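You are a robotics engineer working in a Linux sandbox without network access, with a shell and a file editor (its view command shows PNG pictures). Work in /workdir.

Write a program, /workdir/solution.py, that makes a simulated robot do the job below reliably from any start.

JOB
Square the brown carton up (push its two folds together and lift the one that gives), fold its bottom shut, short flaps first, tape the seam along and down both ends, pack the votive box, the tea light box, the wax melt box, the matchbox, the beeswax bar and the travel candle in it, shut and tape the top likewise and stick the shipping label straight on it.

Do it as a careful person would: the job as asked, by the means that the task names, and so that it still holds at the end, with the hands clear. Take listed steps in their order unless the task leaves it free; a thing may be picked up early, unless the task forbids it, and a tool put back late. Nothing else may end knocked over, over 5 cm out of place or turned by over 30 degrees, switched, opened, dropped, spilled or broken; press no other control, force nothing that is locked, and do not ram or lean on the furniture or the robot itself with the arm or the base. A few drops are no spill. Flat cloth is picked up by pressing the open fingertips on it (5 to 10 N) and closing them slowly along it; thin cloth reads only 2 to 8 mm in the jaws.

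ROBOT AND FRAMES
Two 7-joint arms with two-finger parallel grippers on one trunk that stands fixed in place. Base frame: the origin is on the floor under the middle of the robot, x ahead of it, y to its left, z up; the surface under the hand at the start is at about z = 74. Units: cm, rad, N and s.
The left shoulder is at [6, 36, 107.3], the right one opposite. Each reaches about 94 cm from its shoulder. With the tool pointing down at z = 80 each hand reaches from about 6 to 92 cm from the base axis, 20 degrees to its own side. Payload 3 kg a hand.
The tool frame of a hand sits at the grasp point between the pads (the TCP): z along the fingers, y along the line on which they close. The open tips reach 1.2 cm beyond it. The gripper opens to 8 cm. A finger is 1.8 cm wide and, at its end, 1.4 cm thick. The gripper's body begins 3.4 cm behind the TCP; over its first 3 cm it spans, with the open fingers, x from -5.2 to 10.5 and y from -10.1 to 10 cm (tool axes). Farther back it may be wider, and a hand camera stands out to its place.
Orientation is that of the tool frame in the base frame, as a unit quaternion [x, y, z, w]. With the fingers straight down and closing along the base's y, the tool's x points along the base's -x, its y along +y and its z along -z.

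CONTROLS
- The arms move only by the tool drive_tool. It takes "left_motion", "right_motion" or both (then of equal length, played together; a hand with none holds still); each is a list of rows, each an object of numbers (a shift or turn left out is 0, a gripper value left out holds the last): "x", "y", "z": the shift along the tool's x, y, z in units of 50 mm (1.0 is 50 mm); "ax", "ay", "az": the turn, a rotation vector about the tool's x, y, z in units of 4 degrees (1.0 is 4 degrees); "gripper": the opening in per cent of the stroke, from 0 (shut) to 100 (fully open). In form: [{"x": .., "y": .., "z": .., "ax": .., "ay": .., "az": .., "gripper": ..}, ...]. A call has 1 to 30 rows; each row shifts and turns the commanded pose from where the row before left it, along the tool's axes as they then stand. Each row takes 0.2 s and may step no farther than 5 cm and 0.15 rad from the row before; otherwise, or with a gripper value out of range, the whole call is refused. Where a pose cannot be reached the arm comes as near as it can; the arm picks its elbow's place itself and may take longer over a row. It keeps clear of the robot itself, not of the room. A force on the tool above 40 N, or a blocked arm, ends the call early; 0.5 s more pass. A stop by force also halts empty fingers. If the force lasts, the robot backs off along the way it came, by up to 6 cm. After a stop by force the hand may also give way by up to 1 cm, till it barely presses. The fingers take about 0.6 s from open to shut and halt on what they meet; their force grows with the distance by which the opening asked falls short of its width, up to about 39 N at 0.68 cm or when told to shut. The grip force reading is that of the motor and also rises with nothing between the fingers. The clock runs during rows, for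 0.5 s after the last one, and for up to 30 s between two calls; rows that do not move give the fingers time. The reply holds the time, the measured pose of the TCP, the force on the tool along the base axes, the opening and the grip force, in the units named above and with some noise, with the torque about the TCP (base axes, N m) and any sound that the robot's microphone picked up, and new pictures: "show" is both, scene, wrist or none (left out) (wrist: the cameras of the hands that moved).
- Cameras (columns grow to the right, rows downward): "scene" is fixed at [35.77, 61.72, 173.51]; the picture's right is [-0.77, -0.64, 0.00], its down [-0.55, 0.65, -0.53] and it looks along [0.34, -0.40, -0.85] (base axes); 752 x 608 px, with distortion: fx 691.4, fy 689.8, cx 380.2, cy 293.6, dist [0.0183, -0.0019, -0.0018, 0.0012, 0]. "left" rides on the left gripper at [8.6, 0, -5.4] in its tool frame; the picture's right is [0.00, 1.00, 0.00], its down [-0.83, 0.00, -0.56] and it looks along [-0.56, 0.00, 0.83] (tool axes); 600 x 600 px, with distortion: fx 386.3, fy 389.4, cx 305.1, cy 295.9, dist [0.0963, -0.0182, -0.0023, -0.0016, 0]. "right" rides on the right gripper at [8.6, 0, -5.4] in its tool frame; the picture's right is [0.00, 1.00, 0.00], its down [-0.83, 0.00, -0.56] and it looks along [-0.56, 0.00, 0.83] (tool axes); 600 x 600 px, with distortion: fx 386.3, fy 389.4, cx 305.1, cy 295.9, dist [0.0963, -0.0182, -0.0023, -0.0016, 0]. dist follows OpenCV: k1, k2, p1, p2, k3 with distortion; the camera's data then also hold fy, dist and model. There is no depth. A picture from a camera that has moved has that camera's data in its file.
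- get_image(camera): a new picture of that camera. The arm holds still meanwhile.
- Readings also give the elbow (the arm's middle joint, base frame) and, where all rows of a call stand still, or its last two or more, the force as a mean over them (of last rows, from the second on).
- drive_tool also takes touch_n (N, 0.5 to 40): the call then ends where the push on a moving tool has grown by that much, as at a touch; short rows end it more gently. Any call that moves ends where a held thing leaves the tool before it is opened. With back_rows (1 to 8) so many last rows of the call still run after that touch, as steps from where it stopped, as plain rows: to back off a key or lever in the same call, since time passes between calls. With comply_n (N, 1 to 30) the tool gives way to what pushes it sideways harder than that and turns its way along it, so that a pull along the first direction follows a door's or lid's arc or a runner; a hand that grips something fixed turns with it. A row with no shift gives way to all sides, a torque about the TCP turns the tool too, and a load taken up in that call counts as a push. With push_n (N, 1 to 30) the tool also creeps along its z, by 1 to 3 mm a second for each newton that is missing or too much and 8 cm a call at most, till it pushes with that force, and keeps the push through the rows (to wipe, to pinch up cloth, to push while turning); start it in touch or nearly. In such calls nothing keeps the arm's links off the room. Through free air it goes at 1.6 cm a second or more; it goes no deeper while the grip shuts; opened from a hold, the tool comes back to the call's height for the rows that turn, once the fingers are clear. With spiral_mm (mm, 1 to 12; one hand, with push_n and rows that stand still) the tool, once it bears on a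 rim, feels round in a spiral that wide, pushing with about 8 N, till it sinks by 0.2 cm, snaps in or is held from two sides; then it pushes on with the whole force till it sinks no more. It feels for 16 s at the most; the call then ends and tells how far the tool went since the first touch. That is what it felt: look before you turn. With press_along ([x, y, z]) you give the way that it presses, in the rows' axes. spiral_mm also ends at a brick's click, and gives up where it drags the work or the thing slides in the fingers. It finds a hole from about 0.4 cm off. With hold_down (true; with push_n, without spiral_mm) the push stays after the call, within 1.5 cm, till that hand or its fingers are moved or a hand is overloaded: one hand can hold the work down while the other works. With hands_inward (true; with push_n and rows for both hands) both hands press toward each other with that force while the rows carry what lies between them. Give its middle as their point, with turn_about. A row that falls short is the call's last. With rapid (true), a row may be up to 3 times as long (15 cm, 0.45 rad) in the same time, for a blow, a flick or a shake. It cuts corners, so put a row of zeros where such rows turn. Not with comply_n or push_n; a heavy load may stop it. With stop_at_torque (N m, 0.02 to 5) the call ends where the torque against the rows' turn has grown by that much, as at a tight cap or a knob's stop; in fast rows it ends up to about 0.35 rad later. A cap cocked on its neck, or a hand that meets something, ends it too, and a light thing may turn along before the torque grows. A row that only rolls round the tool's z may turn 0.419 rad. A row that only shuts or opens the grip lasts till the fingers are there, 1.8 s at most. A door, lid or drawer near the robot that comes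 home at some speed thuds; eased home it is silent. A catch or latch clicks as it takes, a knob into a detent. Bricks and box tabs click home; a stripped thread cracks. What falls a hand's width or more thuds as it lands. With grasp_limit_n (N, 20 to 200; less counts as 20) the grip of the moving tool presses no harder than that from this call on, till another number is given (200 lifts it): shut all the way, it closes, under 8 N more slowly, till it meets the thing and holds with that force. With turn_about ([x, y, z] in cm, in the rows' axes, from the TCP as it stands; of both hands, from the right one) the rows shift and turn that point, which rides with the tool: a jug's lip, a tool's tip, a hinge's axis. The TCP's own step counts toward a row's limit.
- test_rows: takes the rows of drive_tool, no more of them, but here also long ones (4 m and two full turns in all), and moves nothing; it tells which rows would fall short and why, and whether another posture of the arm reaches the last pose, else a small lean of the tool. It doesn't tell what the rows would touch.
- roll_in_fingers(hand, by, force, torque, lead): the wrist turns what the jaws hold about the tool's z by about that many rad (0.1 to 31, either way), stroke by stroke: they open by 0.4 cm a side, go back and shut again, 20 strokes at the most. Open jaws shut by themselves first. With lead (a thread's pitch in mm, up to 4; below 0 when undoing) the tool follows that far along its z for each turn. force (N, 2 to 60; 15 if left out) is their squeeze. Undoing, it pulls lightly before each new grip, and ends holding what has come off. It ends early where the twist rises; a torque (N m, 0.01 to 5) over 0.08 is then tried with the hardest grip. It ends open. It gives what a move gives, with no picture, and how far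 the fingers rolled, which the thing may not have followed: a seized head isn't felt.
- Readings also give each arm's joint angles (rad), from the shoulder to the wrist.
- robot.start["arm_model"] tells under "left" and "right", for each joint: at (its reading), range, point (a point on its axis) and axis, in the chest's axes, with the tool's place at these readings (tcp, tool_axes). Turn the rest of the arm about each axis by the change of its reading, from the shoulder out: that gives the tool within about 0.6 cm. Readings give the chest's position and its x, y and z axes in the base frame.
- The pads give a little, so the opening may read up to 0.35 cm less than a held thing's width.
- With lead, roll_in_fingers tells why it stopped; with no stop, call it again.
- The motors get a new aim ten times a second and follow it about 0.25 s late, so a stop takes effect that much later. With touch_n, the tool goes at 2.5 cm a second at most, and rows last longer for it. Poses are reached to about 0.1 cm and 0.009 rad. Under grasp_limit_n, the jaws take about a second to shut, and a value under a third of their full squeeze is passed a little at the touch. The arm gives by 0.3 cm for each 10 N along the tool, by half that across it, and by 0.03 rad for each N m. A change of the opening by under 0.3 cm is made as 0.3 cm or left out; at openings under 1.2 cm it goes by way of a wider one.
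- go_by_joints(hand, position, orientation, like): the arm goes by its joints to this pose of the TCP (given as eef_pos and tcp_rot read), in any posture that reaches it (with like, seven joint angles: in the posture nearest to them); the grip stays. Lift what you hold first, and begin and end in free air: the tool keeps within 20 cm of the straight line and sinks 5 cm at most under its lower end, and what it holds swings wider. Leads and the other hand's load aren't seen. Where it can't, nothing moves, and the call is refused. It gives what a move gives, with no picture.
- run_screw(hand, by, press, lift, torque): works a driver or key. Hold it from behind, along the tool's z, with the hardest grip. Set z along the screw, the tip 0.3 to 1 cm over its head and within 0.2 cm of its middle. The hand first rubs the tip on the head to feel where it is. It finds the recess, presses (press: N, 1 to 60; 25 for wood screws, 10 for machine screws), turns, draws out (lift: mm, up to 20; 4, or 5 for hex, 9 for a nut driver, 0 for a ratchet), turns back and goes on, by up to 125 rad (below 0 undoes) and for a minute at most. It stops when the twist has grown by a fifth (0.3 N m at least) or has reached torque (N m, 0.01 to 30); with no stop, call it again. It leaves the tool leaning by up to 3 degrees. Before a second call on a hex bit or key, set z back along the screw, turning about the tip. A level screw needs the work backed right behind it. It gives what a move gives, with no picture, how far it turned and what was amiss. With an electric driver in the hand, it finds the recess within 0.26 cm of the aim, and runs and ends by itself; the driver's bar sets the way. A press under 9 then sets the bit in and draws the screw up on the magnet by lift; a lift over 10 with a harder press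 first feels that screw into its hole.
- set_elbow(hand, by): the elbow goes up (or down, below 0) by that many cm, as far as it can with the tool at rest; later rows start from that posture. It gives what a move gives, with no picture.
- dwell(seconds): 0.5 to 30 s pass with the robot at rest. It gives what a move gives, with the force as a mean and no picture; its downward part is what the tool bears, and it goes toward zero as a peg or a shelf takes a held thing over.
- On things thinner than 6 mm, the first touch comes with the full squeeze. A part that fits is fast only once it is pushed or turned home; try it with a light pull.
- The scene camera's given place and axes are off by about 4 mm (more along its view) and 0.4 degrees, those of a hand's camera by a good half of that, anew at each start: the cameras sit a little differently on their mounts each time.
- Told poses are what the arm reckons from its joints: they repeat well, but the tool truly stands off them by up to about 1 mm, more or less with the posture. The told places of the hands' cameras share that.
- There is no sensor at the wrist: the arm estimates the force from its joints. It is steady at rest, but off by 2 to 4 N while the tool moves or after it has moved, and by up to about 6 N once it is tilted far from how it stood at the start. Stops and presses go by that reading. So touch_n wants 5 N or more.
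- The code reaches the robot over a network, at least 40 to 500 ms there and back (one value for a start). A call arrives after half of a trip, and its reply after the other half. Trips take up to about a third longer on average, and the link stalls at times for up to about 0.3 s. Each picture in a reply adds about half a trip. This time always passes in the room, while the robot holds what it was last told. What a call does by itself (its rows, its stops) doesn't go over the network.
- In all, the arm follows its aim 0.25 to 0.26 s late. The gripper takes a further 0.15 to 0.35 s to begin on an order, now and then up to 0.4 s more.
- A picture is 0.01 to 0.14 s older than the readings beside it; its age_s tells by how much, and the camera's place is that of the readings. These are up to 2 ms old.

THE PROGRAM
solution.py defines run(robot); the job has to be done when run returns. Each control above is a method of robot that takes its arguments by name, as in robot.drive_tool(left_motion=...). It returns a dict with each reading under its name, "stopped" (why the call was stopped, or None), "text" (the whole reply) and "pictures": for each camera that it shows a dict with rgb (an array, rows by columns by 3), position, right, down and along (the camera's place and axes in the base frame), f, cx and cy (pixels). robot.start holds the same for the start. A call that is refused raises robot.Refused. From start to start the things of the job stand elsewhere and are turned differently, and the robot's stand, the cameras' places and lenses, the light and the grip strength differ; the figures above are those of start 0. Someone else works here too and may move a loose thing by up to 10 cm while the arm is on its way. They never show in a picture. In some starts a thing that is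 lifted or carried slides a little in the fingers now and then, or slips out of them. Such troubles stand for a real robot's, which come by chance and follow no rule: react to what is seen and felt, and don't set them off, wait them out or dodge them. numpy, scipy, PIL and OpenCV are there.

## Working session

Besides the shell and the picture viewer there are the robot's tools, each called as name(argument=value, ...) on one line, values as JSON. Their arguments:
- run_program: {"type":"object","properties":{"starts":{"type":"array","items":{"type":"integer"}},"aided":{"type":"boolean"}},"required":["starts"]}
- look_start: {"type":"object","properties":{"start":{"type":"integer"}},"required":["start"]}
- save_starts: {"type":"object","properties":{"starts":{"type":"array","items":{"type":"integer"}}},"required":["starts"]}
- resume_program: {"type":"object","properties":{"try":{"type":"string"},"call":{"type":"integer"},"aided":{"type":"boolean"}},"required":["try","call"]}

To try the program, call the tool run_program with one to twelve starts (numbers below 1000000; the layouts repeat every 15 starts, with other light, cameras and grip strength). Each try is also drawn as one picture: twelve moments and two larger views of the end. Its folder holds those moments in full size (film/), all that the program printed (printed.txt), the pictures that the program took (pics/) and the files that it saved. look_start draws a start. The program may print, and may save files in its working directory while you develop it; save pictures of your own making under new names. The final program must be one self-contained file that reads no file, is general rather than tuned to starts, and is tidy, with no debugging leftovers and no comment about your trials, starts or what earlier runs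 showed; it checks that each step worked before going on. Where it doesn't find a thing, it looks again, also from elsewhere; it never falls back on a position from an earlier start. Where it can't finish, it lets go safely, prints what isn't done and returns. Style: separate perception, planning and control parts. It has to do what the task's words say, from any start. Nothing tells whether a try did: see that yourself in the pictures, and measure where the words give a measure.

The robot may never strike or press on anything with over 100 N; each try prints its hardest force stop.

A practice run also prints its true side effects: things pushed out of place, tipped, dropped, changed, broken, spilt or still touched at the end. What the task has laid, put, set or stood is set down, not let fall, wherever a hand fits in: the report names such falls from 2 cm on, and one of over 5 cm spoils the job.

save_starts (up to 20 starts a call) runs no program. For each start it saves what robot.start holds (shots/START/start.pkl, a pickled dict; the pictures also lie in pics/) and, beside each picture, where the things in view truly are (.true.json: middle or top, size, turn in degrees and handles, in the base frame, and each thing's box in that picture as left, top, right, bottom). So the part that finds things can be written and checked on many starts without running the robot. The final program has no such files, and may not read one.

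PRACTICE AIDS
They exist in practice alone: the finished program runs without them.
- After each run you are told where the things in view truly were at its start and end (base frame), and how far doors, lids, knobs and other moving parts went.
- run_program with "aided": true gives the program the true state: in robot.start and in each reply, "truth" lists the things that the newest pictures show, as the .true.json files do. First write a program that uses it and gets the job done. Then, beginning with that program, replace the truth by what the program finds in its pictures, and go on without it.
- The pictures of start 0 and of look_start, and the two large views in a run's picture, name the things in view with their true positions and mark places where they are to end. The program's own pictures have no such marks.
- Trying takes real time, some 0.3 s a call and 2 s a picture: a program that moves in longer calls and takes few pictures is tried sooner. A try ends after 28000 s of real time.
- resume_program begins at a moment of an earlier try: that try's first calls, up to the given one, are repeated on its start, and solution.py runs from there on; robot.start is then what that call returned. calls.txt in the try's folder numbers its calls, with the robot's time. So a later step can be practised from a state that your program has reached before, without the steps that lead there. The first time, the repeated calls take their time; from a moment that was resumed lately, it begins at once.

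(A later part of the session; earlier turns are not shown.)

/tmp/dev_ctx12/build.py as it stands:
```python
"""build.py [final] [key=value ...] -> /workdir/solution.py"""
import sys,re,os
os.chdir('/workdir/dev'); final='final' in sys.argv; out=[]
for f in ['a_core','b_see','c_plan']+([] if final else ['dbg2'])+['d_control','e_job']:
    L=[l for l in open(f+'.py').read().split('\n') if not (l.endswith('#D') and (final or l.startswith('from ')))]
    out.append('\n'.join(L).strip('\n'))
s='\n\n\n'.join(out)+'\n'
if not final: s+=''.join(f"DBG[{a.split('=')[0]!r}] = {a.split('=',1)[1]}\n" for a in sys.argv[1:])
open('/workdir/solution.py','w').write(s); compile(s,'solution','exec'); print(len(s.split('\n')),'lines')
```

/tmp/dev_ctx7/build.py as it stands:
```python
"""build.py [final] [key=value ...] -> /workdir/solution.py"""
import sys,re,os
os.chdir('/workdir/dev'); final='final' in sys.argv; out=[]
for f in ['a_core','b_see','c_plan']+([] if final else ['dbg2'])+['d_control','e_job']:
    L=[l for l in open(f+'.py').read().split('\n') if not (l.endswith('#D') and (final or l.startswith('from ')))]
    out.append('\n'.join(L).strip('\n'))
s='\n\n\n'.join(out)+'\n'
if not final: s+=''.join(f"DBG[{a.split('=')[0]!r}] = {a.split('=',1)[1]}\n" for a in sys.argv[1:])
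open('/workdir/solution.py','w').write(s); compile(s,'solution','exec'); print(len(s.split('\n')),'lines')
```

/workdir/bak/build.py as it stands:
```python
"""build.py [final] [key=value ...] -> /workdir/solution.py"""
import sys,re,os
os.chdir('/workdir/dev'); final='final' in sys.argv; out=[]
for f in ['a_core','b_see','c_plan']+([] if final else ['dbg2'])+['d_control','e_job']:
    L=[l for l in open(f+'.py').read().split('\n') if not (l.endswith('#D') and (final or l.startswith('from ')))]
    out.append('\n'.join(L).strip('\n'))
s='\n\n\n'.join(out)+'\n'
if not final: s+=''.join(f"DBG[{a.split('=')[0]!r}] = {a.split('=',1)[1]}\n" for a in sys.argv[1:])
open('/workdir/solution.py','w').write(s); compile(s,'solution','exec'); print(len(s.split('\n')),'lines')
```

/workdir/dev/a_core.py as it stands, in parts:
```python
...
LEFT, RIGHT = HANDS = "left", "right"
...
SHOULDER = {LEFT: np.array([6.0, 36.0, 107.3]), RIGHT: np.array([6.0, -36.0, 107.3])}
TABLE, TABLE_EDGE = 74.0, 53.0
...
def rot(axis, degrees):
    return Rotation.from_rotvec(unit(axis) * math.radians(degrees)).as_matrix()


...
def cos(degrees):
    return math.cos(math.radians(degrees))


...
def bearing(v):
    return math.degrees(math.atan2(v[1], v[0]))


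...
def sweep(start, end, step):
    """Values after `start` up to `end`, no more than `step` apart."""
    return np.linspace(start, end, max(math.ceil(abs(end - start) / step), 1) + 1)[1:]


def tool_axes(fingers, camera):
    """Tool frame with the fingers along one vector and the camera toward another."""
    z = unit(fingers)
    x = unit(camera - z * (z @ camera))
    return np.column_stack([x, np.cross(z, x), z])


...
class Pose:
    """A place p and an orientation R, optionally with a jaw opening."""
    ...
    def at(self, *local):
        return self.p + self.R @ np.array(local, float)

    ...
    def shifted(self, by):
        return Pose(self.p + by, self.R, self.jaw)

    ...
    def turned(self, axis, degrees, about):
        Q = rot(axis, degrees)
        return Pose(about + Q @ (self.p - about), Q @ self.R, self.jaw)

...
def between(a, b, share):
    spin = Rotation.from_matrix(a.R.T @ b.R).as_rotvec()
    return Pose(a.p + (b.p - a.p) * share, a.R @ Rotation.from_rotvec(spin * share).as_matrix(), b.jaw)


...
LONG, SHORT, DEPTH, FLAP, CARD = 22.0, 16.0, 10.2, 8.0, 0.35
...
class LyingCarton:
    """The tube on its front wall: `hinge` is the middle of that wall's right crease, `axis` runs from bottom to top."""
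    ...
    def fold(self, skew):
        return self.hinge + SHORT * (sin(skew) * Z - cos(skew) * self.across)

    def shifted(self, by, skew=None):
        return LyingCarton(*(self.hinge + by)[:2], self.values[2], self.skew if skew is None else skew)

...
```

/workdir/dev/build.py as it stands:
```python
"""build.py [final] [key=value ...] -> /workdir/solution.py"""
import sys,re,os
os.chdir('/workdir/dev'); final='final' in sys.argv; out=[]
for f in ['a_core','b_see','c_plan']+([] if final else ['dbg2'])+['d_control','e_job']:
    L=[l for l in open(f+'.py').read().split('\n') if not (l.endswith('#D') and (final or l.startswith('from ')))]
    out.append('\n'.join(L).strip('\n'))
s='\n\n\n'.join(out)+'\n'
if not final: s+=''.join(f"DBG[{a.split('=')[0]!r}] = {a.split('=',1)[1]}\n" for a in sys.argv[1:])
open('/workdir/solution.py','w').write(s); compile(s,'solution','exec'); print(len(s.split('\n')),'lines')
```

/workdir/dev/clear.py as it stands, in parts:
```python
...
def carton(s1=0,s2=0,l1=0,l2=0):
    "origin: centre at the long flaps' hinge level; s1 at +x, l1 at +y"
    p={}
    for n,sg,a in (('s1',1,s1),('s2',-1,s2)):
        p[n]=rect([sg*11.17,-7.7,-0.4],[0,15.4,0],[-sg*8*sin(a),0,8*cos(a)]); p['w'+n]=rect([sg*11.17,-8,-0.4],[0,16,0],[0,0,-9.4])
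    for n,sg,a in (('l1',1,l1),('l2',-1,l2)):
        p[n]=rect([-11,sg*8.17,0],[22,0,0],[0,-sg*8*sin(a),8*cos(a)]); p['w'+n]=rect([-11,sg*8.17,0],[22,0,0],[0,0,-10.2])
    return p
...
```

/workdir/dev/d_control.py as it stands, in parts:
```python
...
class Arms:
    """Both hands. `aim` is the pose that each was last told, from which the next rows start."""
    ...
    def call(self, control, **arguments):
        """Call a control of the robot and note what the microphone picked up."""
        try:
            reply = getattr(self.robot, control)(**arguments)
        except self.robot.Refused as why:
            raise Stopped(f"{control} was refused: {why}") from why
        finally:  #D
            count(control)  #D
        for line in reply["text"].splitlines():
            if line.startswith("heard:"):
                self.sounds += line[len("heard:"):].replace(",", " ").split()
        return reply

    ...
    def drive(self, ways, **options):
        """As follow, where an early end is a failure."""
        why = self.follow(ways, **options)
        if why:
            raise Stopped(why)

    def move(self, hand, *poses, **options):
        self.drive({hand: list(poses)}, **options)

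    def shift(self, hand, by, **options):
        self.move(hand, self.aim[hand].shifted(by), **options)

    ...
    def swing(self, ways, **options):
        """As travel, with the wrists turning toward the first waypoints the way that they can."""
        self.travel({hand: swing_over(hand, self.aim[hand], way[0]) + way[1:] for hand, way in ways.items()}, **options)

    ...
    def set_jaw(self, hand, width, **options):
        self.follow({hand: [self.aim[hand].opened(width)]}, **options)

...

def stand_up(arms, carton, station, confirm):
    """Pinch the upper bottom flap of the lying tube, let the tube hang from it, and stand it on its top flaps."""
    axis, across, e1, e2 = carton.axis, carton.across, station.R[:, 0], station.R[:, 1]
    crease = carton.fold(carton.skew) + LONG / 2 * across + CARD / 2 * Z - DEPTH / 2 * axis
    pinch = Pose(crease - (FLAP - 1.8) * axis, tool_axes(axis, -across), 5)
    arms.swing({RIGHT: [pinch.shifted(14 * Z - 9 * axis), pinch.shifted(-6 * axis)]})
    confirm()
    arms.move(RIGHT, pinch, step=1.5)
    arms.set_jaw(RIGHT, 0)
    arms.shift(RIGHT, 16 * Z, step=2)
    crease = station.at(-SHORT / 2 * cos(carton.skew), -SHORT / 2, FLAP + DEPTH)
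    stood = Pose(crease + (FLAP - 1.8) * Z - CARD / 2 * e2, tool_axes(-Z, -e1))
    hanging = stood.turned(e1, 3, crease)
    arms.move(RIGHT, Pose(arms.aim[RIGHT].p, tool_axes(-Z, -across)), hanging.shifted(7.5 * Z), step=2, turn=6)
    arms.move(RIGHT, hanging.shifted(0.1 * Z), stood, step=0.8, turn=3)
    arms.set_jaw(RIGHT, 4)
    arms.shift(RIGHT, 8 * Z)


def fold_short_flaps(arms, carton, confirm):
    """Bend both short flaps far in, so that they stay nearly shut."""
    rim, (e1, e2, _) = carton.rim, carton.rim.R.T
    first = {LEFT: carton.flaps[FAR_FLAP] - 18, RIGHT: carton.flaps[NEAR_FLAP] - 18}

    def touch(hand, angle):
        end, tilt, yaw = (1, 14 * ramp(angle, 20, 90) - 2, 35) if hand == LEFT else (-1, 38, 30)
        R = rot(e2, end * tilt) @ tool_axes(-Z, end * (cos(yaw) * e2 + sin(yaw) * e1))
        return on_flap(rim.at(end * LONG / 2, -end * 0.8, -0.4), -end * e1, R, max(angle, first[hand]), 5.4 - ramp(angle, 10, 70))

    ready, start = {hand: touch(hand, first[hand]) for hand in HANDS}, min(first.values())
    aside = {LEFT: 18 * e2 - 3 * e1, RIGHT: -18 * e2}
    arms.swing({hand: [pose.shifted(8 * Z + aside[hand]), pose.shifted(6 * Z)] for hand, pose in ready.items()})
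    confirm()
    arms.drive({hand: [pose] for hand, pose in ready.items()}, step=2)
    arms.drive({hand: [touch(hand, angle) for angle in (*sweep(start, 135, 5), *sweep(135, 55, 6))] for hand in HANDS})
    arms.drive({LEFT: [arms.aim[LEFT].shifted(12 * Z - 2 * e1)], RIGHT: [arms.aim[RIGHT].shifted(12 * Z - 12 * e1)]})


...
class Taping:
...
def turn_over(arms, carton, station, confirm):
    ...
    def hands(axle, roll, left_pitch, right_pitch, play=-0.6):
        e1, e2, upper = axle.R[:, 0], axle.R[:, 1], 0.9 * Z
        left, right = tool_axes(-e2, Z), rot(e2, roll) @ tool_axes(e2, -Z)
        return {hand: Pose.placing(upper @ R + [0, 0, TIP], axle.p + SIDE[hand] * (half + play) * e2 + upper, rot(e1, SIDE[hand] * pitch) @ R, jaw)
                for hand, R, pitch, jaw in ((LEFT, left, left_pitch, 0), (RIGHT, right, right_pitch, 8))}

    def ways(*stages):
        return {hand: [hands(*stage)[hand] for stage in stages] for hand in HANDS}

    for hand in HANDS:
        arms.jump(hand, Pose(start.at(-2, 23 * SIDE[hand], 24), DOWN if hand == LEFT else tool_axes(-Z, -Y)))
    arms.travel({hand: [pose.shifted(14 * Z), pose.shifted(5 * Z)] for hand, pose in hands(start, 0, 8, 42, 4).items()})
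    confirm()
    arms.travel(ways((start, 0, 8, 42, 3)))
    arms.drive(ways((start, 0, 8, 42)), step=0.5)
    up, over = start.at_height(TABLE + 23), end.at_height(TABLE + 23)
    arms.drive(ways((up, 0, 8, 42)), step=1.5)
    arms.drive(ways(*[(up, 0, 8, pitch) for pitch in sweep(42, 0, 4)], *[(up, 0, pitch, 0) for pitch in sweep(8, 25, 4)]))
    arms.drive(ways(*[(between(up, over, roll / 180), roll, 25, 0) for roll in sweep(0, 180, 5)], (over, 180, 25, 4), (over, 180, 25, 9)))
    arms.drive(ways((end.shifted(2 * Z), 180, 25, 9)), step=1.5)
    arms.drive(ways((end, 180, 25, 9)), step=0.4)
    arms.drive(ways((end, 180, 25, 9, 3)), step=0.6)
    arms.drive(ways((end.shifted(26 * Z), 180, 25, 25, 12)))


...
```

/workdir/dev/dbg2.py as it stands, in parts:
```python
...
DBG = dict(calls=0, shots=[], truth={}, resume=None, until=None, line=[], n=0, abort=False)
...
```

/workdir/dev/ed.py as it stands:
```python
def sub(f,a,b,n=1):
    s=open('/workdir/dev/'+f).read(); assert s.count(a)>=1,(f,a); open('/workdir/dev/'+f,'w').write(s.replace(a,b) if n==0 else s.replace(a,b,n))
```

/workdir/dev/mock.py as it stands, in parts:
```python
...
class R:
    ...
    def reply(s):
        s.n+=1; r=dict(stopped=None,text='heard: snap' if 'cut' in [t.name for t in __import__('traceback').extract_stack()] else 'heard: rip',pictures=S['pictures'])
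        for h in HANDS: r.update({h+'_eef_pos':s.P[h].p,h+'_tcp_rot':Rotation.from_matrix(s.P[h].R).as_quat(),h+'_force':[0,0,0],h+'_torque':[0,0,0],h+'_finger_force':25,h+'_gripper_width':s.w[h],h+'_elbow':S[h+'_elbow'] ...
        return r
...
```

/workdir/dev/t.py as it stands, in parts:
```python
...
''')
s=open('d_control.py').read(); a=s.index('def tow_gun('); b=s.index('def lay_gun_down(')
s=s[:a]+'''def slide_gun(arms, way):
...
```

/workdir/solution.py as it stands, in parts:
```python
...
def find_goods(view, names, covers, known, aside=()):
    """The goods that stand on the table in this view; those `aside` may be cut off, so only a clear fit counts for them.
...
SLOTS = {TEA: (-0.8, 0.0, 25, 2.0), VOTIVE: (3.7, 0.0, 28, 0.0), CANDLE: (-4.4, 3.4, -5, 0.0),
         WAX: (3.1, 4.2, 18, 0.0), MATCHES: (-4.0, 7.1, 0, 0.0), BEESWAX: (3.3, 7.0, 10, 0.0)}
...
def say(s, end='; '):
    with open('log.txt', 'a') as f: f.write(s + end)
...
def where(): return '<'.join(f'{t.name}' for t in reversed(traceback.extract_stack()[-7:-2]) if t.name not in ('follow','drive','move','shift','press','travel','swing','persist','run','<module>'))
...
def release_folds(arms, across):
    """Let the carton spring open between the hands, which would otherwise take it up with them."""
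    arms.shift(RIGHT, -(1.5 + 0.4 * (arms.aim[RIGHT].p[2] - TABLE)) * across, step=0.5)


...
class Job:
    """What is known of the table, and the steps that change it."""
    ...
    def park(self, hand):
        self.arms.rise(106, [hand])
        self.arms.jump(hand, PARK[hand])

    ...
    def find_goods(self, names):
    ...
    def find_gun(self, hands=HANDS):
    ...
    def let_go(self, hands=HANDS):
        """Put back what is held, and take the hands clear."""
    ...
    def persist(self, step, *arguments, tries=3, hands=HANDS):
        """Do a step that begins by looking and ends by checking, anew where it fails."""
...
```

```bash
cd /workdir/dev; cat > p_.py <<'EOF'
from ed import sub
s=open('d_control.py').read()
a=s.index('def stand_up('); b=s.index('def fold_short_flaps(')
new='''@contextlib.contextmanager
def carrying_carton(arms, hands, lowest):
    """If a move with the carton fails, lower it till it bears on the table, where the hands can let go."""
    try:
        yield
    except Failed:
        drop = max(arms.aim[hands[0]].p[2] - lowest, 0)
        arms.follow({hand: [arms.aim[hand].shifted(-drop * Z)] for hand in hands}, step=0.5, touch_n=10)
        raise


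def stand_up(arms, carton, station, confirm):
    """Pinch the upper bottom flap of the lying tube, let the tube hang from it, and stand it on its top flaps."""
    axis, across, e1, e2 = carton.axis, carton.across, station.R[:, 0], station.R[:, 1]
    crease = carton.fold(carton.skew) + LONG / 2 * across + CARD / 2 * Z - DEPTH / 2 * axis
    edge = crease - (FLAP - 1.8) * axis
    # The wrist cannot point the hand level in line with the forearm, only to its side.
    askew = rot(Y, np.clip(24 + bearing(axis) - bearing(edge - SHOULDER[RIGHT]), 0, 15))
    pinch = Pose(edge, tool_axes(axis, -across) @ askew, 5)
    arms.swing({RIGHT: [pinch.shifted(14 * Z - 9 * axis), pinch.shifted(-6 * axis)]})
    confirm()
    arms.move(RIGHT, pinch, step=1.5)
    arms.set_jaw(RIGHT, 0)
    crease = station.at(-SHORT / 2 * cos(carton.skew), -SHORT / 2, FLAP + DEPTH)
    stood = Pose(crease + (FLAP - 1.8) * Z - CARD / 2 * e2, tool_axes(-Z, -e1) @ askew)
    hanging = stood.turned(e1, 3, crease)
    with carrying_carton(arms, [RIGHT], edge[2]):
        arms.shift(RIGHT, 16 * Z, step=2)
        arms.move(RIGHT, Pose(arms.aim[RIGHT].p, tool_axes(-Z, -across) @ askew), hanging.shifted(7.5 * Z), step=2, turn=6)
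        arms.move(RIGHT, hanging.shifted(0.1 * Z), stood, step=0.8, turn=3)
    arms.set_jaw(RIGHT, 4)
    arms.shift(RIGHT, 8 * Z)


'''
open('d_control.py','w').write(s[:a]+new+s[b:])
sub('d_control.py','''    arms.drive(ways((up, 0, 8, 42)), step=1.5)
    arms.drive(ways(*[(up, 0, 8, pitch) for pitch in sweep(42, 0, 4)], *[(up, 0, pitch, 0) for pitch in sweep(8, 25, 4)]))
    arms.drive(ways(*[(between(up, over, roll / 180), roll, 25, 0) for roll in sweep(0, 180, 5)], (over, 180, 25, 4), (over, 180, 25, 9)))
    arms.drive(ways((end.shifted(2 * Z), 180, 25, 9)), step=1.5)
''','''    with carrying_carton(arms, HANDS, TABLE + 12):
        arms.drive(ways((up, 0, 8, 42)), step=1.5)
        arms.drive(ways(*[(up, 0, 8, pitch) for pitch in sweep(42, 0, 4)], *[(up, 0, pitch, 0) for pitch in sweep(8, 25, 4)]))
        arms.drive(ways(*[(between(up, over, roll / 180), roll, 25, 0) for roll in sweep(0, 180, 5)], (over, 180, 25, 4), (over, 180, 25, 9)))
        arms.drive(ways((end.shifted(2 * Z), 180, 25, 9)), step=1.5)
''')
EOF
./rp p_.py; cat > x_sq.py <<'EOF'
def run(robot):
    job=Job(robot); rm=Arms.follow
    def follow(self,ways,*a,**k):
        r=rm(self,ways,*a,**k)
        if 'stand_up' in where(): say(str(np.degrees(self.reply['right_joint angles']).round().astype(int).tolist()).replace(' ',''))
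        return r
    Arms.follow=follow
    try:
        job.carton=LyingCarton(70,-7,23,81); job.find_gun(); job.park(RIGHT); job.find_goods(SLOTS)
        job.persist(job.stand)
        say('OK')
    except Failed as why: say('F '+str(why)[:60])
EOF
python build.py; cat x_sq.py >> ../solution.py; grep -n "^DEPTH\|^LONG\|^SHORT\|FLAP *=\|^HANDS" a_core.py
```

```text
2440 lines
185:LONG, SHORT, DEPTH, FLAP, CARD = 22.0, 16.0, 10.2, 8.0, 0.35
186:FAR_FLAP, LEFT_FLAP, NEAR_FLAP, RIGHT_FLAP = range(4)
```

resume_program(try="106_start0", call=72, aided=true)

```text
start 0: the program ran to its end; ended at 181 s after 29 calls; force stops 0; side effects: none; picture: runs/107_start0/film.png
truly, at the start (base frame, cm): brown carton middle [65.7, 14.7, 74.2], turned -67.0 degrees; votive box middle [60.0, 33.2, 76.1], turned 134.0 degrees; brown carton inside top [61.6, 12.9, 82.3], turned -67.0 degrees; tea light box middle [83.7, 56.4, 75.7], turned -113.0 degrees; wax melt box middle [70.6, 45.7, 75.4], turned 22.0 degrees; matchbox middle [72.3, 35.0, 74.9], turned -101.0 degrees; beeswax bar middle [84.7, 29.0, 75.1], turned 24.0 degrees; travel candle middle [54.7, 49.6, 75.8], turned 47.0 degrees; shipping label middle [84.8, -36.6, 81.5], turned -86.0 degrees; brown carton back bottom flap middle [63.5, -3.6, 75.1], turned to 0.0 degrees (shut 90.0, open 0.0); brown carton back wall middle [72.0, 0.0, 75.1], turned to 178.0 degrees (shut 90.0, open 0.0); brown carton front bottom flap middle [57.3, 11.1, 74.2], turned to 0.0 degrees (shut 90.0, open 0.0); brown carton left bottom flap middle [56.5, 14.0, 74.8], turned to 0.0 degrees (shut 90.0, open 0.0); brown carton back top flap middle [80.4, 3.5, 75.1], turned to 0.0 degrees (shut 90.0, open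 0.0); brown carton left wall middle [64.5, 17.4, 74.8], turned to 2.0 degrees (shut 90.0, open 0.0); red tape gun middle [80.3, -19.6, 76.9], turned -4.0 degrees
truly, at the end (base frame, cm): brown carton middle [64.5, 16.0, 87.1], turned 180.0 degrees; votive box middle [60.0, 33.2, 76.1], turned 134.0 degrees; tea light box middle [83.7, 56.4, 75.7], turned -113.0 degrees; wax melt box middle [70.6, 45.7, 75.4], turned 22.0 degrees; matchbox middle [72.3, 35.0, 74.9], turned -101.0 degrees; beeswax bar middle [84.7, 29.0, 75.1], turned 24.0 degrees; travel candle middle [54.7, 49.6, 75.8], turned 47.0 degrees; shipping label middle [84.8, -36.6, 81.5], turned -86.0 degrees; brown carton back bottom flap middle [61.6, -0.1, 96.3], turned to -0.0 degrees (shut 90.0, open 0.0); brown carton right bottom flap middle [51.8, 8.1, 95.9], turned to 0.0 degrees (shut 90.0, open 0.0); brown carton front bottom flap middle [64.5, 16.0, 96.3], turned to 0.5 degrees (shut 90.0, open 0.0); brown carton back wall middle [61.6, -0.1, 87.1], turned to 100.0 degrees (shut 90.0, open 0.0); brown carton right wall middle [51.8, 8.1, 87.1], turned to 80.0 degrees (shut 90.0, open 0.0); brown carton left bottom flap middle [74.2, 7.9, 95.9], turned to 0.0 degrees (shut 90.0, open 0.0); brown carton back top flap middle [61.6, -0.1, 78.0], turned to 0.1 degrees (shut 90.0, open 0.0); brown carton right top flap middle [51.8, 8.1, 78.4], turned to 0.0 degrees (shut 90.0, open 0.0)
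truly, parts that move: brown carton back bottom flap turns from 90 (shut) to 0 (open) degrees: 0 at the start, -2.8 to 1.6 on the way, -0 at the end; brown carton back wall turns from 90 (shut) to 0 (open) degrees: 178 at the start, 45 to 178 on the way, 100 at the end; brown carton front bottom flap turns from 90 (shut) to 0 (open) degrees: 0 at the start, 0 to 0.5 on the way, 0.5 at the end; brown carton left bottom flap turns from 90 (shut) to 0 (open) degrees: 0 at the start, 0 to 0 on the way, 0 at the end; brown carton back top flap turns from 90 (shut) to 0 (open) degrees: 0 at the start, 0 to 0.1 on the way, 0.1 at the end; brown carton left wall turns from 90 (shut) to 0 (open) degrees: 2 at the start, 2 to 135 on the way, 80 at the end; brown carton left top flap turns from 90 (shut) to 0 (open) degrees: 0 at the start, 0 to 0 on the way, -0 at the end; brown carton front top flap turns from 90 (shut) to 0 (open) degrees: 0 at the start, 0 to 0.3 on the way, 0.3 at the end
```

```bash
cd /workdir/dev; cat ../runs/107_start0/log.txt | cut -c1-1200; echo; cat > x_sq.py <<'EOF'
def run(robot):
    job=Job(robot)
    try:
        carton=LyingCarton(70,4,23,2)
        job.put_back=lambda: release_folds(job.arms, carton.across)
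        job.let_go(); job.find_gun(); job.gun_place=job.gun; job.park(RIGHT); job.find_goods(SLOTS); job.table_end=68; job.carton=carton
        job.persist(job.square); job.persist(job.stand)
        say('OK')
    except Failed as why: say('F '+str(why)[:60])
EOF
python build.py; cat x_sq.py >> ../solution.py
```

```text
C11 70,-7,23 s81; [54,20,-8,146,-141,78,84]; [54,20,-8,146,-141,77,83]; [51,25,-9,136,-143,72,81]; [51,25,-9,136,-144,72,82]; [49,2,-9,138,-142,56,67]; [44,30,-19,78,19,87,22]; [47,34,-21,83,19,79,22]; [47,34,-21,83,19,80,22]; [46,31,-21,75,17,89,24]; C29 63,8,1 s80; OK; 

2440 lines
```

resume_program(try="103_start0", call=26, aided=true)

```text
start 0: the program ran to its end; ended at 242 s after 109 calls; force stops 1, the hardest at 40 N; side effects: none; picture: runs/108_start0/film.png
truly, at the start (base frame, cm): brown carton middle [65.7, 14.7, 74.2], turned -67.0 degrees; votive box middle [60.0, 33.2, 76.1], turned 134.0 degrees; brown carton inside top [61.6, 12.9, 82.3], turned -67.0 degrees; tea light box middle [83.7, 56.4, 75.7], turned -113.0 degrees; wax melt box middle [70.6, 45.7, 75.4], turned 22.0 degrees; matchbox middle [72.3, 35.0, 74.9], turned -101.0 degrees; beeswax bar middle [84.7, 29.0, 75.1], turned 24.0 degrees; travel candle middle [54.7, 49.6, 75.8], turned 47.0 degrees; shipping label middle [84.8, -36.6, 81.5], turned -86.0 degrees; brown carton back bottom flap middle [63.5, -3.6, 75.1], turned to 0.0 degrees (shut 90.0, open 0.0); brown carton back wall middle [72.0, 0.0, 75.1], turned to 178.0 degrees (shut 90.0, open 0.0); brown carton front bottom flap middle [57.3, 11.1, 74.2], turned to 0.0 degrees (shut 90.0, open 0.0); brown carton left bottom flap middle [56.5, 14.0, 74.8], turned to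 0.0 degrees (shut 90.0, open 0.0); brown carton back top flap middle [80.4, 3.5, 75.1], turned to 0.0 degrees (shut 90.0, open 0.0); brown carton left wall middle [64.5, 17.4, 74.8], turned to 2.0 degrees (shut 90.0, open 0.0); red tape gun middle [80.3, -19.6, 76.9], turned -4.0 degrees
truly, at the end (base frame, cm): brown carton middle [64.6, 15.8, 87.1], turned 180.0 degrees; votive box middle [60.0, 33.2, 76.1], turned 134.0 degrees; brown carton inside top [64.5, 7.6, 91.6], turned 180.0 degrees; tea light box middle [83.7, 56.4, 75.7], turned -113.0 degrees; wax melt box middle [70.6, 45.7, 75.4], turned 22.0 degrees; matchbox middle [72.3, 35.0, 74.9], turned -101.0 degrees; beeswax bar middle [84.7, 29.0, 75.1], turned 24.0 degrees; travel candle middle [54.7, 49.6, 75.8], turned 47.0 degrees; shipping label middle [84.8, -36.6, 81.5], turned -86.0 degrees; brown carton back bottom flap middle [61.8, -0.4, 96.3], turned to -0.4 degrees (shut 90.0, open 0.0); brown carton right bottom flap middle [52.0, 7.8, 95.9], turned to -0.0 degrees (shut 90.0, open 0.0); brown carton front bottom flap middle [64.6, 15.8, 96.3], turned to 0.2 degrees (shut 90.0, open 0.0); brown carton back wall middle [61.8, -0.3, 87.1], turned to 100.0 degrees (shut 90.0, open 0.0); brown carton right wall middle [52.0, 7.8, 87.1], turned to 80.0 degrees (shut 90.0, open 0.0); brown carton left bottom flap middle [74.3, 7.7, 95.9], turned to 0.0 degrees (shut 90.0, open 0.0); brown carton back top flap middle [61.8, -0.3, 78.0], turned to 0.1 degrees (shut 90.0, open 0.0)
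truly, parts that move: brown carton back bottom flap turns from 90 (shut) to 0 (open) degrees: 0 at the start, -2.7 to 1.5 on the way, -0.4 at the end; brown carton back wall turns from 90 (shut) to 0 (open) degrees: 178 at the start, 45 to 178 on the way, 100 at the end; brown carton front bottom flap turns from 90 (shut) to 0 (open) degrees: 0 at the start, 0 to 0.2 on the way, 0.2 at the end; brown carton left bottom flap turns from 90 (shut) to 0 (open) degrees: 0 at the start, 0 to 0 on the way, 0 at the end; brown carton back top flap turns from 90 (shut) to 0 (open) degrees: 0 at the start, 0 to 0.1 on the way, 0.1 at the end; brown carton left wall turns from 90 (shut) to 0 (open) degrees: 2 at the start, 2 to 109.9 on the way, 80 at the end; brown carton right wall turns from 90 (shut) to 0 (open) degrees: 9.7 at the start, 2 to 135 on the way, 80 at the end; brown carton left top flap turns from 90 (shut) to 0 (open) degrees: 0 at the start, 0 to 0 on the way, 0 at the end
```

```bash
cd /workdir/dev; cat > p_.py <<'EOF'
from ed import sub
sub('d_control.py','''        for line in reply["text"].splitlines():
            if line.startswith("heard:"):''','''        jlog(reply)  #D
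        for line in reply["text"].splitlines():
            if line.startswith("heard:"):''')
open('dbg2.py','a').write('''JR = np.degrees([[-2.86234, 2.86234], [-1.72788, 1.72788], [-2.86234, 2.86234], [0.10472, 3.03687], [-2.86234, 2.86234], [-0.57596, 3.12414], [-3.64774, 2.07694]])
def jlog(reply):
    if 'left_joint angles' not in reply: return
    names = [t.name for t in traceback.extract_stack()[:-2] if t.name not in ('follow','drive','move','shift','press','travel','swing','persist','run','<module>','call','roll','set_jaw','ease','pressed','raise_fold')]
    with open('joints.txt', 'a') as f:
        f.write(f"{DBG['calls']} {names[-1]} " + ' '.join(' '.join(f'{v:.0f}' for v in [*np.degrees(reply[h + '_joint angles']), np.linalg.norm(reply[h + '_force'])]) for h in HANDS) + '\\n')
''')
EOF
./rp p_.py; python build.py; timeout 600 ./rp mock.py 3 | tail -5
```

```text
2447 lines
The carton is packed, taped and labelled.
567 calls 1096 s
```

run_program(starts=[95,96,97,98,99,100,101,102,103,104,105,106], aided=true)

```text
start 95: the program ran to its end; ended at 1099 s after 573 calls; force stops 0; side effects: none; picture: runs/109_start95/film.png
truly, at the start (base frame, cm): brown carton middle [73.0, 18.0, 74.2], turned -90.0 degrees; votive box middle [61.6, 35.3, 76.1], turned 82.0 degrees; brown carton inside top [68.5, 18.0, 82.3], turned -90.0 degrees; tea light box middle [67.4, 52.5, 75.7], turned 165.0 degrees; wax melt box middle [83.0, 57.3, 75.4], turned -156.0 degrees; matchbox middle [76.6, 33.6, 74.9], turned -75.0 degrees; beeswax bar middle [91.4, 19.4, 75.1], turned -45.0 degrees; travel candle middle [56.2, 49.1, 75.8], turned -73.0 degrees; shipping label middle [77.5, -34.0, 81.5], turned -90.0 degrees; brown carton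 back bottom flap middle [63.9, 2.0, 75.1], turned to 0.0 degrees (shut 90.0, open 0.0); brown carton right bottom flap middle [64.3, -1.0, 74.5], turned to -0.0 degrees (shut 90.0, open 0.0); brown carton left bottom flap middle [64.3, 21.0, 74.8], turned to 0.0 degrees (shut 90.0, open 0.0); brown carton back wall middle [73.0, 2.0, 75.1], turned to 178.0 degrees (shut 90.0, open 0.0); brown carton front bottom flap middle [63.9, 18.0, 74.2], turned to 0.0 degrees (shut 90.0, open 0.0); brown carton left wall middle [73.0, 21.0, 74.8], turned to 2.0 degrees (shut 90.0, open 0.0); red tape gun middle [73.9, -19.1, 76.9], turned 10.0 degrees
truly, at the end (base frame, cm): brown carton middle [62.7, 16.3, 79.2], turned -2.0 degrees; shipping label middle [62.5, 4.6, 84.5], turned -92.0 degrees; brown carton left top flap middle [55.5, 8.4, 83.9], turned to 90.0 degrees (shut 90.0, open 0.0); brown carton front top flap middle [62.5, 12.2, 84.3], turned to 90.3 degrees (shut 90.0, open 0.0); brown carton left wall middle [51.4, 8.5, 79.2], turned to 88.4 degrees (shut 90.0, open 0.0); brown carton back top flap middle [62.7, 4.0, 84.3], turned to 90.1 degrees (shut 90.0, open 0.0); brown carton right top flap middle [69.7, 7.8, 83.9], turned to 90.0 degrees (shut 90.0, open 0.0); brown carton front bottom flap middle [62.5, 12.2, 74.2], turned to 90.0 degrees (shut 90.0, open 0.0); brown carton back wall middle [62.5, -0.1, 79.2], turned to 91.6 degrees (shut 90.0, open 0.0); brown carton right wall middle [73.8, 7.7, 79.2], turned to 88.4 degrees (shut 90.0, open 0.0); brown carton back bottom flap middle [62.7, 4.0, 74.2], turned to 90.0 degrees (shut 90.0, open 0.0)
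truly, parts that move: brown carton back bottom flap turns from 90 (shut) to 0 (open) degrees: 0 at the start, -3.1 to 90.3 on the way, 90 at the end; brown carton right bottom flap turns from 90 (shut) to 0 (open) degrees: -0 at the start, -0 to 120.8 on the way, 89.7 at the end; brown carton left bottom flap turns from 90 (shut) to 0 (open) degrees: 0 at the start, 0 to 120.8 on the way, 89.7 at the end; brown carton back wall turns from 90 (shut) to 0 (open) degrees: 178 at the start, 45 to 178 on the way, 91.6 at the end; brown carton front bottom flap turns from 90 (shut) to 0 (open) degrees: 0 at the start, -1.5 to 90.3 on the way, 90 at the end; brown carton left wall turns from 90 (shut) to 0 (open) degrees: 2 at the start, 2 to 109.7 on the way, 88.4 at the end; brown carton left top flap turns from 90 (shut) to 0 (open) degrees: 0 at the start, 0 to 118.1 on the way, 90 at the end; brown carton right wall turns from 90 (shut) to 0 (open) degrees: 2 at the start, 2 to 135 on the way, 88.4 at the end
Trying again: stopped in row 4 (left hand): the held thing left the tool; the commanded pose is now the measured one
The carton is packed, taped and labelled.

start 96: the program ran to its end; ended at 742 s after 401 calls; force stops 0; side effects: tea light box was let fall 5 cm into its place; picture: runs/109_start96/film.png
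truly, at the start (base frame, cm): brown carton middle [63.2, 25.2, 74.2], turned -86.0 degrees; votive box middle [80.9, 41.4, 76.1], turned 28.0 degrees; brown carton inside top [58.8, 24.9, 82.3], turned -86.0 degrees; tea light box middle [86.2, 70.2, 75.7], turned 38.0 degrees; wax melt box middle [65.0, 47.3, 75.4], turned 169.0 degrees; matchbox middle [90.2, 32.1, 74.9], turned 159.0 degrees; beeswax bar middle [88.4, 47.3, 75.1], turned 69.0 degrees; travel candle middle [60.8, 61.8, 75.8], turned -158.0 degrees; shipping label middle [90.8, -24.8, 81.5], turned -96.0 degrees; red tape gun middle [72.1, -7.9, 76.9], turned 12.0 degrees; brown carton left bottom flap middle [54.3, 27.7, 74.8], turned to 0.0 degrees (shut 90.0, open 0.0); brown carton right wall middle [64.4, 6.2, 74.5], turned to 2.0 degrees (shut 90.0, open 0.0); brown carton back wall middle [64.2, 9.3, 75.1], turned to 178.0 degrees (shut 90.0, open 0.0); brown carton right bottom flap middle [55.7, 5.7, 74.5], turned to -0.0 degrees (shut 90.0, open 0.0); brown carton front bottom flap middle [54.1, 24.6, 74.2], turned to 0.0 degrees (shut 90.0, open 0.0); brown carton right top flap middle [73.2, 6.8, 74.5], turned to -0.0 degrees (shut 90.0, open 0.0)
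truly, at the end (base frame, cm): brown carton middle [60.2, 20.9, 79.2], turned 1.0 degrees; votive box middle [80.9, 41.4, 76.1], turned 28.0 degrees; brown carton inside top [60.2, 12.8, 74.8], turned 1.0 degrees; tea light box middle [55.4, 35.3, 78.1], turned -151.0 degrees; wax melt box middle [65.0, 47.3, 75.4], turned 169.0 degrees; matchbox middle [71.9, 58.6, 74.9], turned 130.0 degrees; beeswax bar middle [79.3, 51.6, 75.1], turned 59.0 degrees; travel candle middle [60.8, 61.8, 75.8], turned -158.0 degrees; shipping label middle [90.8, -24.8, 81.5], turned -96.0 degrees; brown carton back top flap middle [60.7, 1.3, 86.7], turned to -53.7 degrees (shut 90.0, open 0.0); brown carton right top flap middle [71.6, 12.9, 88.0], turned to 0.0 degrees (shut 90.0, open 0.0); brown carton left top flap middle [49.2, 12.6, 88.0], turned to -0.0 degrees (shut 90.0, open 0.0); brown carton front top flap middle [60.1, 24.1, 86.9], turned to -50.9 degrees (shut 90.0, open 0.0); brown carton back wall middle [60.6, 4.6, 79.2], turned to 91.2 degrees (shut 90.0, open 0.0); brown carton right wall middle [71.6, 12.9, 79.2], turned to 88.8 degrees (shut 90.0, open 0.0); brown carton left wall middle [49.2, 12.6, 79.2], turned to 88.8 degrees (shut 90.0, open 0.0)
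truly, parts that move: brown carton left bottom flap turns from 90 (shut) to 0 (open) degrees: 0 at the start, 0 to 110.9 on the way, 89.9 at the end; brown carton right wall turns from 90 (shut) to 0 (open) degrees: 2 at the start, 2 to 135 on the way, 88.8 at the end; brown carton back wall turns from 90 (shut) to 0 (open) degrees: 178 at the start, 45 to 178 on the way, 91.2 at the end; brown carton right bottom flap turns from 90 (shut) to 0 (open) degrees: -0 at the start, -0 to 115.5 on the way, 89.9 at the end; brown carton front bottom flap turns from 90 (shut) to 0 (open) degrees: 0 at the start, -1.5 to 90.3 on the way, 90.2 at the end; brown carton right top flap turns from 90 (shut) to 0 (open) degrees: -0 at the start, -0 to -0 on the way, 0 at the end; brown carton left wall turns from 90 (shut) to 0 (open) degrees: 2 at the start, 2 to 108.9 on the way, 88.8 at the end; brown carton left top flap turns from 90 (shut) to 0 (open) degrees: 0 at the start, 0 to 0 on the way, -0 at the end
Trying again: stopped in row 4 (left hand): the held thing left the tool; the commanded pose is now the measured one
Trying again: stopped in row 5 (left hand): the held thing left the tool; the commanded pose is now the measured one
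Trying again: the tea light box cannot be found
Trying again: the tea light box cannot be found
Trying again: the tea light box cannot be found
Trying again: the tea light box cannot be found
Stopped: the tea light box cannot be found. Not done: pack the goods; shut and tape the top; stick the label on; get the label straight; put the tape gun back.

start 97: the program ran to its end; ended at 1444 s after 640 calls; force stops 0; side effects: none; picture: runs/109_start97/film.png
truly, at the start (base frame, cm): brown carton middle [68.2, 5.9, 74.2], turned -83.0 degrees; votive box middle [71.0, 35.7, 76.1], turned -68.0 degrees; brown carton inside top [63.8, 5.4, 82.3], turned -83.0 degrees; tea light box middle [63.8, 48.0, 75.7], turned 78.0 degrees; wax melt box middle [67.8, 24.4, 75.4], turned 171.0 degrees; matchbox middle [57.9, 35.2, 74.9], turned 123.0 degrees; beeswax bar middle [85.5, 29.7, 75.1], turned -145.0 degrees; travel candle middle [86.0, 17.8, 75.8], turned 178.0 degrees; shipping label middle [77.3, -46.3, 81.5], turned -115.0 degrees; brown carton back bottom flap middle [61.0, -11.0, 75.1], turned to 0.0 degrees (shut 90.0, open 0.0); brown carton right bottom flap middle [61.7, -14.0, 74.5], turned to -0.0 degrees (shut 90.0, open 0.0); brown carton back wall middle [70.0, -10.0, 75.1], turned to 178.0 degrees (shut 90.0, open 0.0); brown carton right wall middle [70.4, -13.0, 74.5], turned to 2.0 degrees (shut 90.0, open 0.0); red tape gun middle [73.4, -29.6, 76.9], turned 4.0 degrees; brown carton back top flap middle [79.1, -8.9, 75.1], turned to 0.0 degrees (shut 90.0, open 0.0); brown carton right top flap middle [79.1, -12.0, 74.5], turned to -0.0 degrees (shut 90.0, open 0.0)
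truly, at the end (base frame, cm): brown carton middle [63.6, 16.3, 79.2], turned -1.0 degrees; shipping label middle [63.8, 4.8, 84.5], turned -90.0 degrees; brown carton left top flap middle [56.6, 8.3, 83.9], turned to 90.0 degrees (shut 90.0, open 0.0); brown carton front top flap middle [63.5, 12.2, 84.3], turned to 90.3 degrees (shut 90.0, open 0.0); brown carton left wall middle [52.6, 8.2, 79.2], turned to 87.8 degrees (shut 90.0, open 0.0); brown carton back top flap middle [64.0, 4.0, 84.3], turned to 90.1 degrees (shut 90.0, open 0.0); brown carton right top flap middle [70.9, 7.9, 83.9], turned to 90.0 degrees (shut 90.0, open 0.0); brown carton front bottom flap middle [63.5, 12.2, 74.2], turned to 90.0 degrees (shut 90.0, open 0.0); brown carton back wall middle [63.9, -0.1, 79.2], turned to 92.2 degrees (shut 90.0, open 0.0); brown carton right wall middle [74.9, 7.9, 79.2], turned to 87.8 degrees (shut 90.0, open 0.0); brown carton back bottom flap middle [64.0, 4.0, 74.2], turned to 90.0 degrees (shut 90.0, open 0.0)
truly, parts that move: brown carton back bottom flap turns from 90 (shut) to 0 (open) degrees: 0 at the start, 0 to 90.1 on the way, 90 at the end; brown carton right bottom flap turns from 90 (shut) to 0 (open) degrees: -0 at the start, -0 to 89.9 on the way, 89.7 at the end; brown carton back wall turns from 90 (shut) to 0 (open) degrees: 178 at the start, 92.2 to 178 on the way, 92.2 at the end; brown carton right wall turns from 90 (shut) to 0 (open) degrees: 2 at the start, 2 to 87.8 on the way, 87.8 at the end; brown carton back top flap turns from 90 (shut) to 0 (open) degrees: 0 at the start, -57.3 to 90.3 on the way, 90.1 at the end; brown carton right top flap turns from 90 (shut) to 0 (open) degrees: -0 at the start, -0 to 123.2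 on the way, 90 at the end; brown carton left bottom flap turns from 90 (shut) to 0 (open) degrees: 0 at the start, 0 to 89.9 on the way, 89.7 at the end; brown carton left wall turns from 90 (shut) to 0 (open) degrees: 2 at the start, 2 to 87.8 on the way, 87.8 at the end
Trying again: stopped in row 9 (left hand): the held thing left the tool; the commanded pose is now the measured one
Trying again: stopped in row 8 (right hand): the held thing left the tool; the commanded pose is now the measured one
Could not put it back: the gun has slipped out of the fingers
Trying again: the fingers did not close on the travel candle
The carton is shut and labelled, but the tea light box does not show at its place in the carton.

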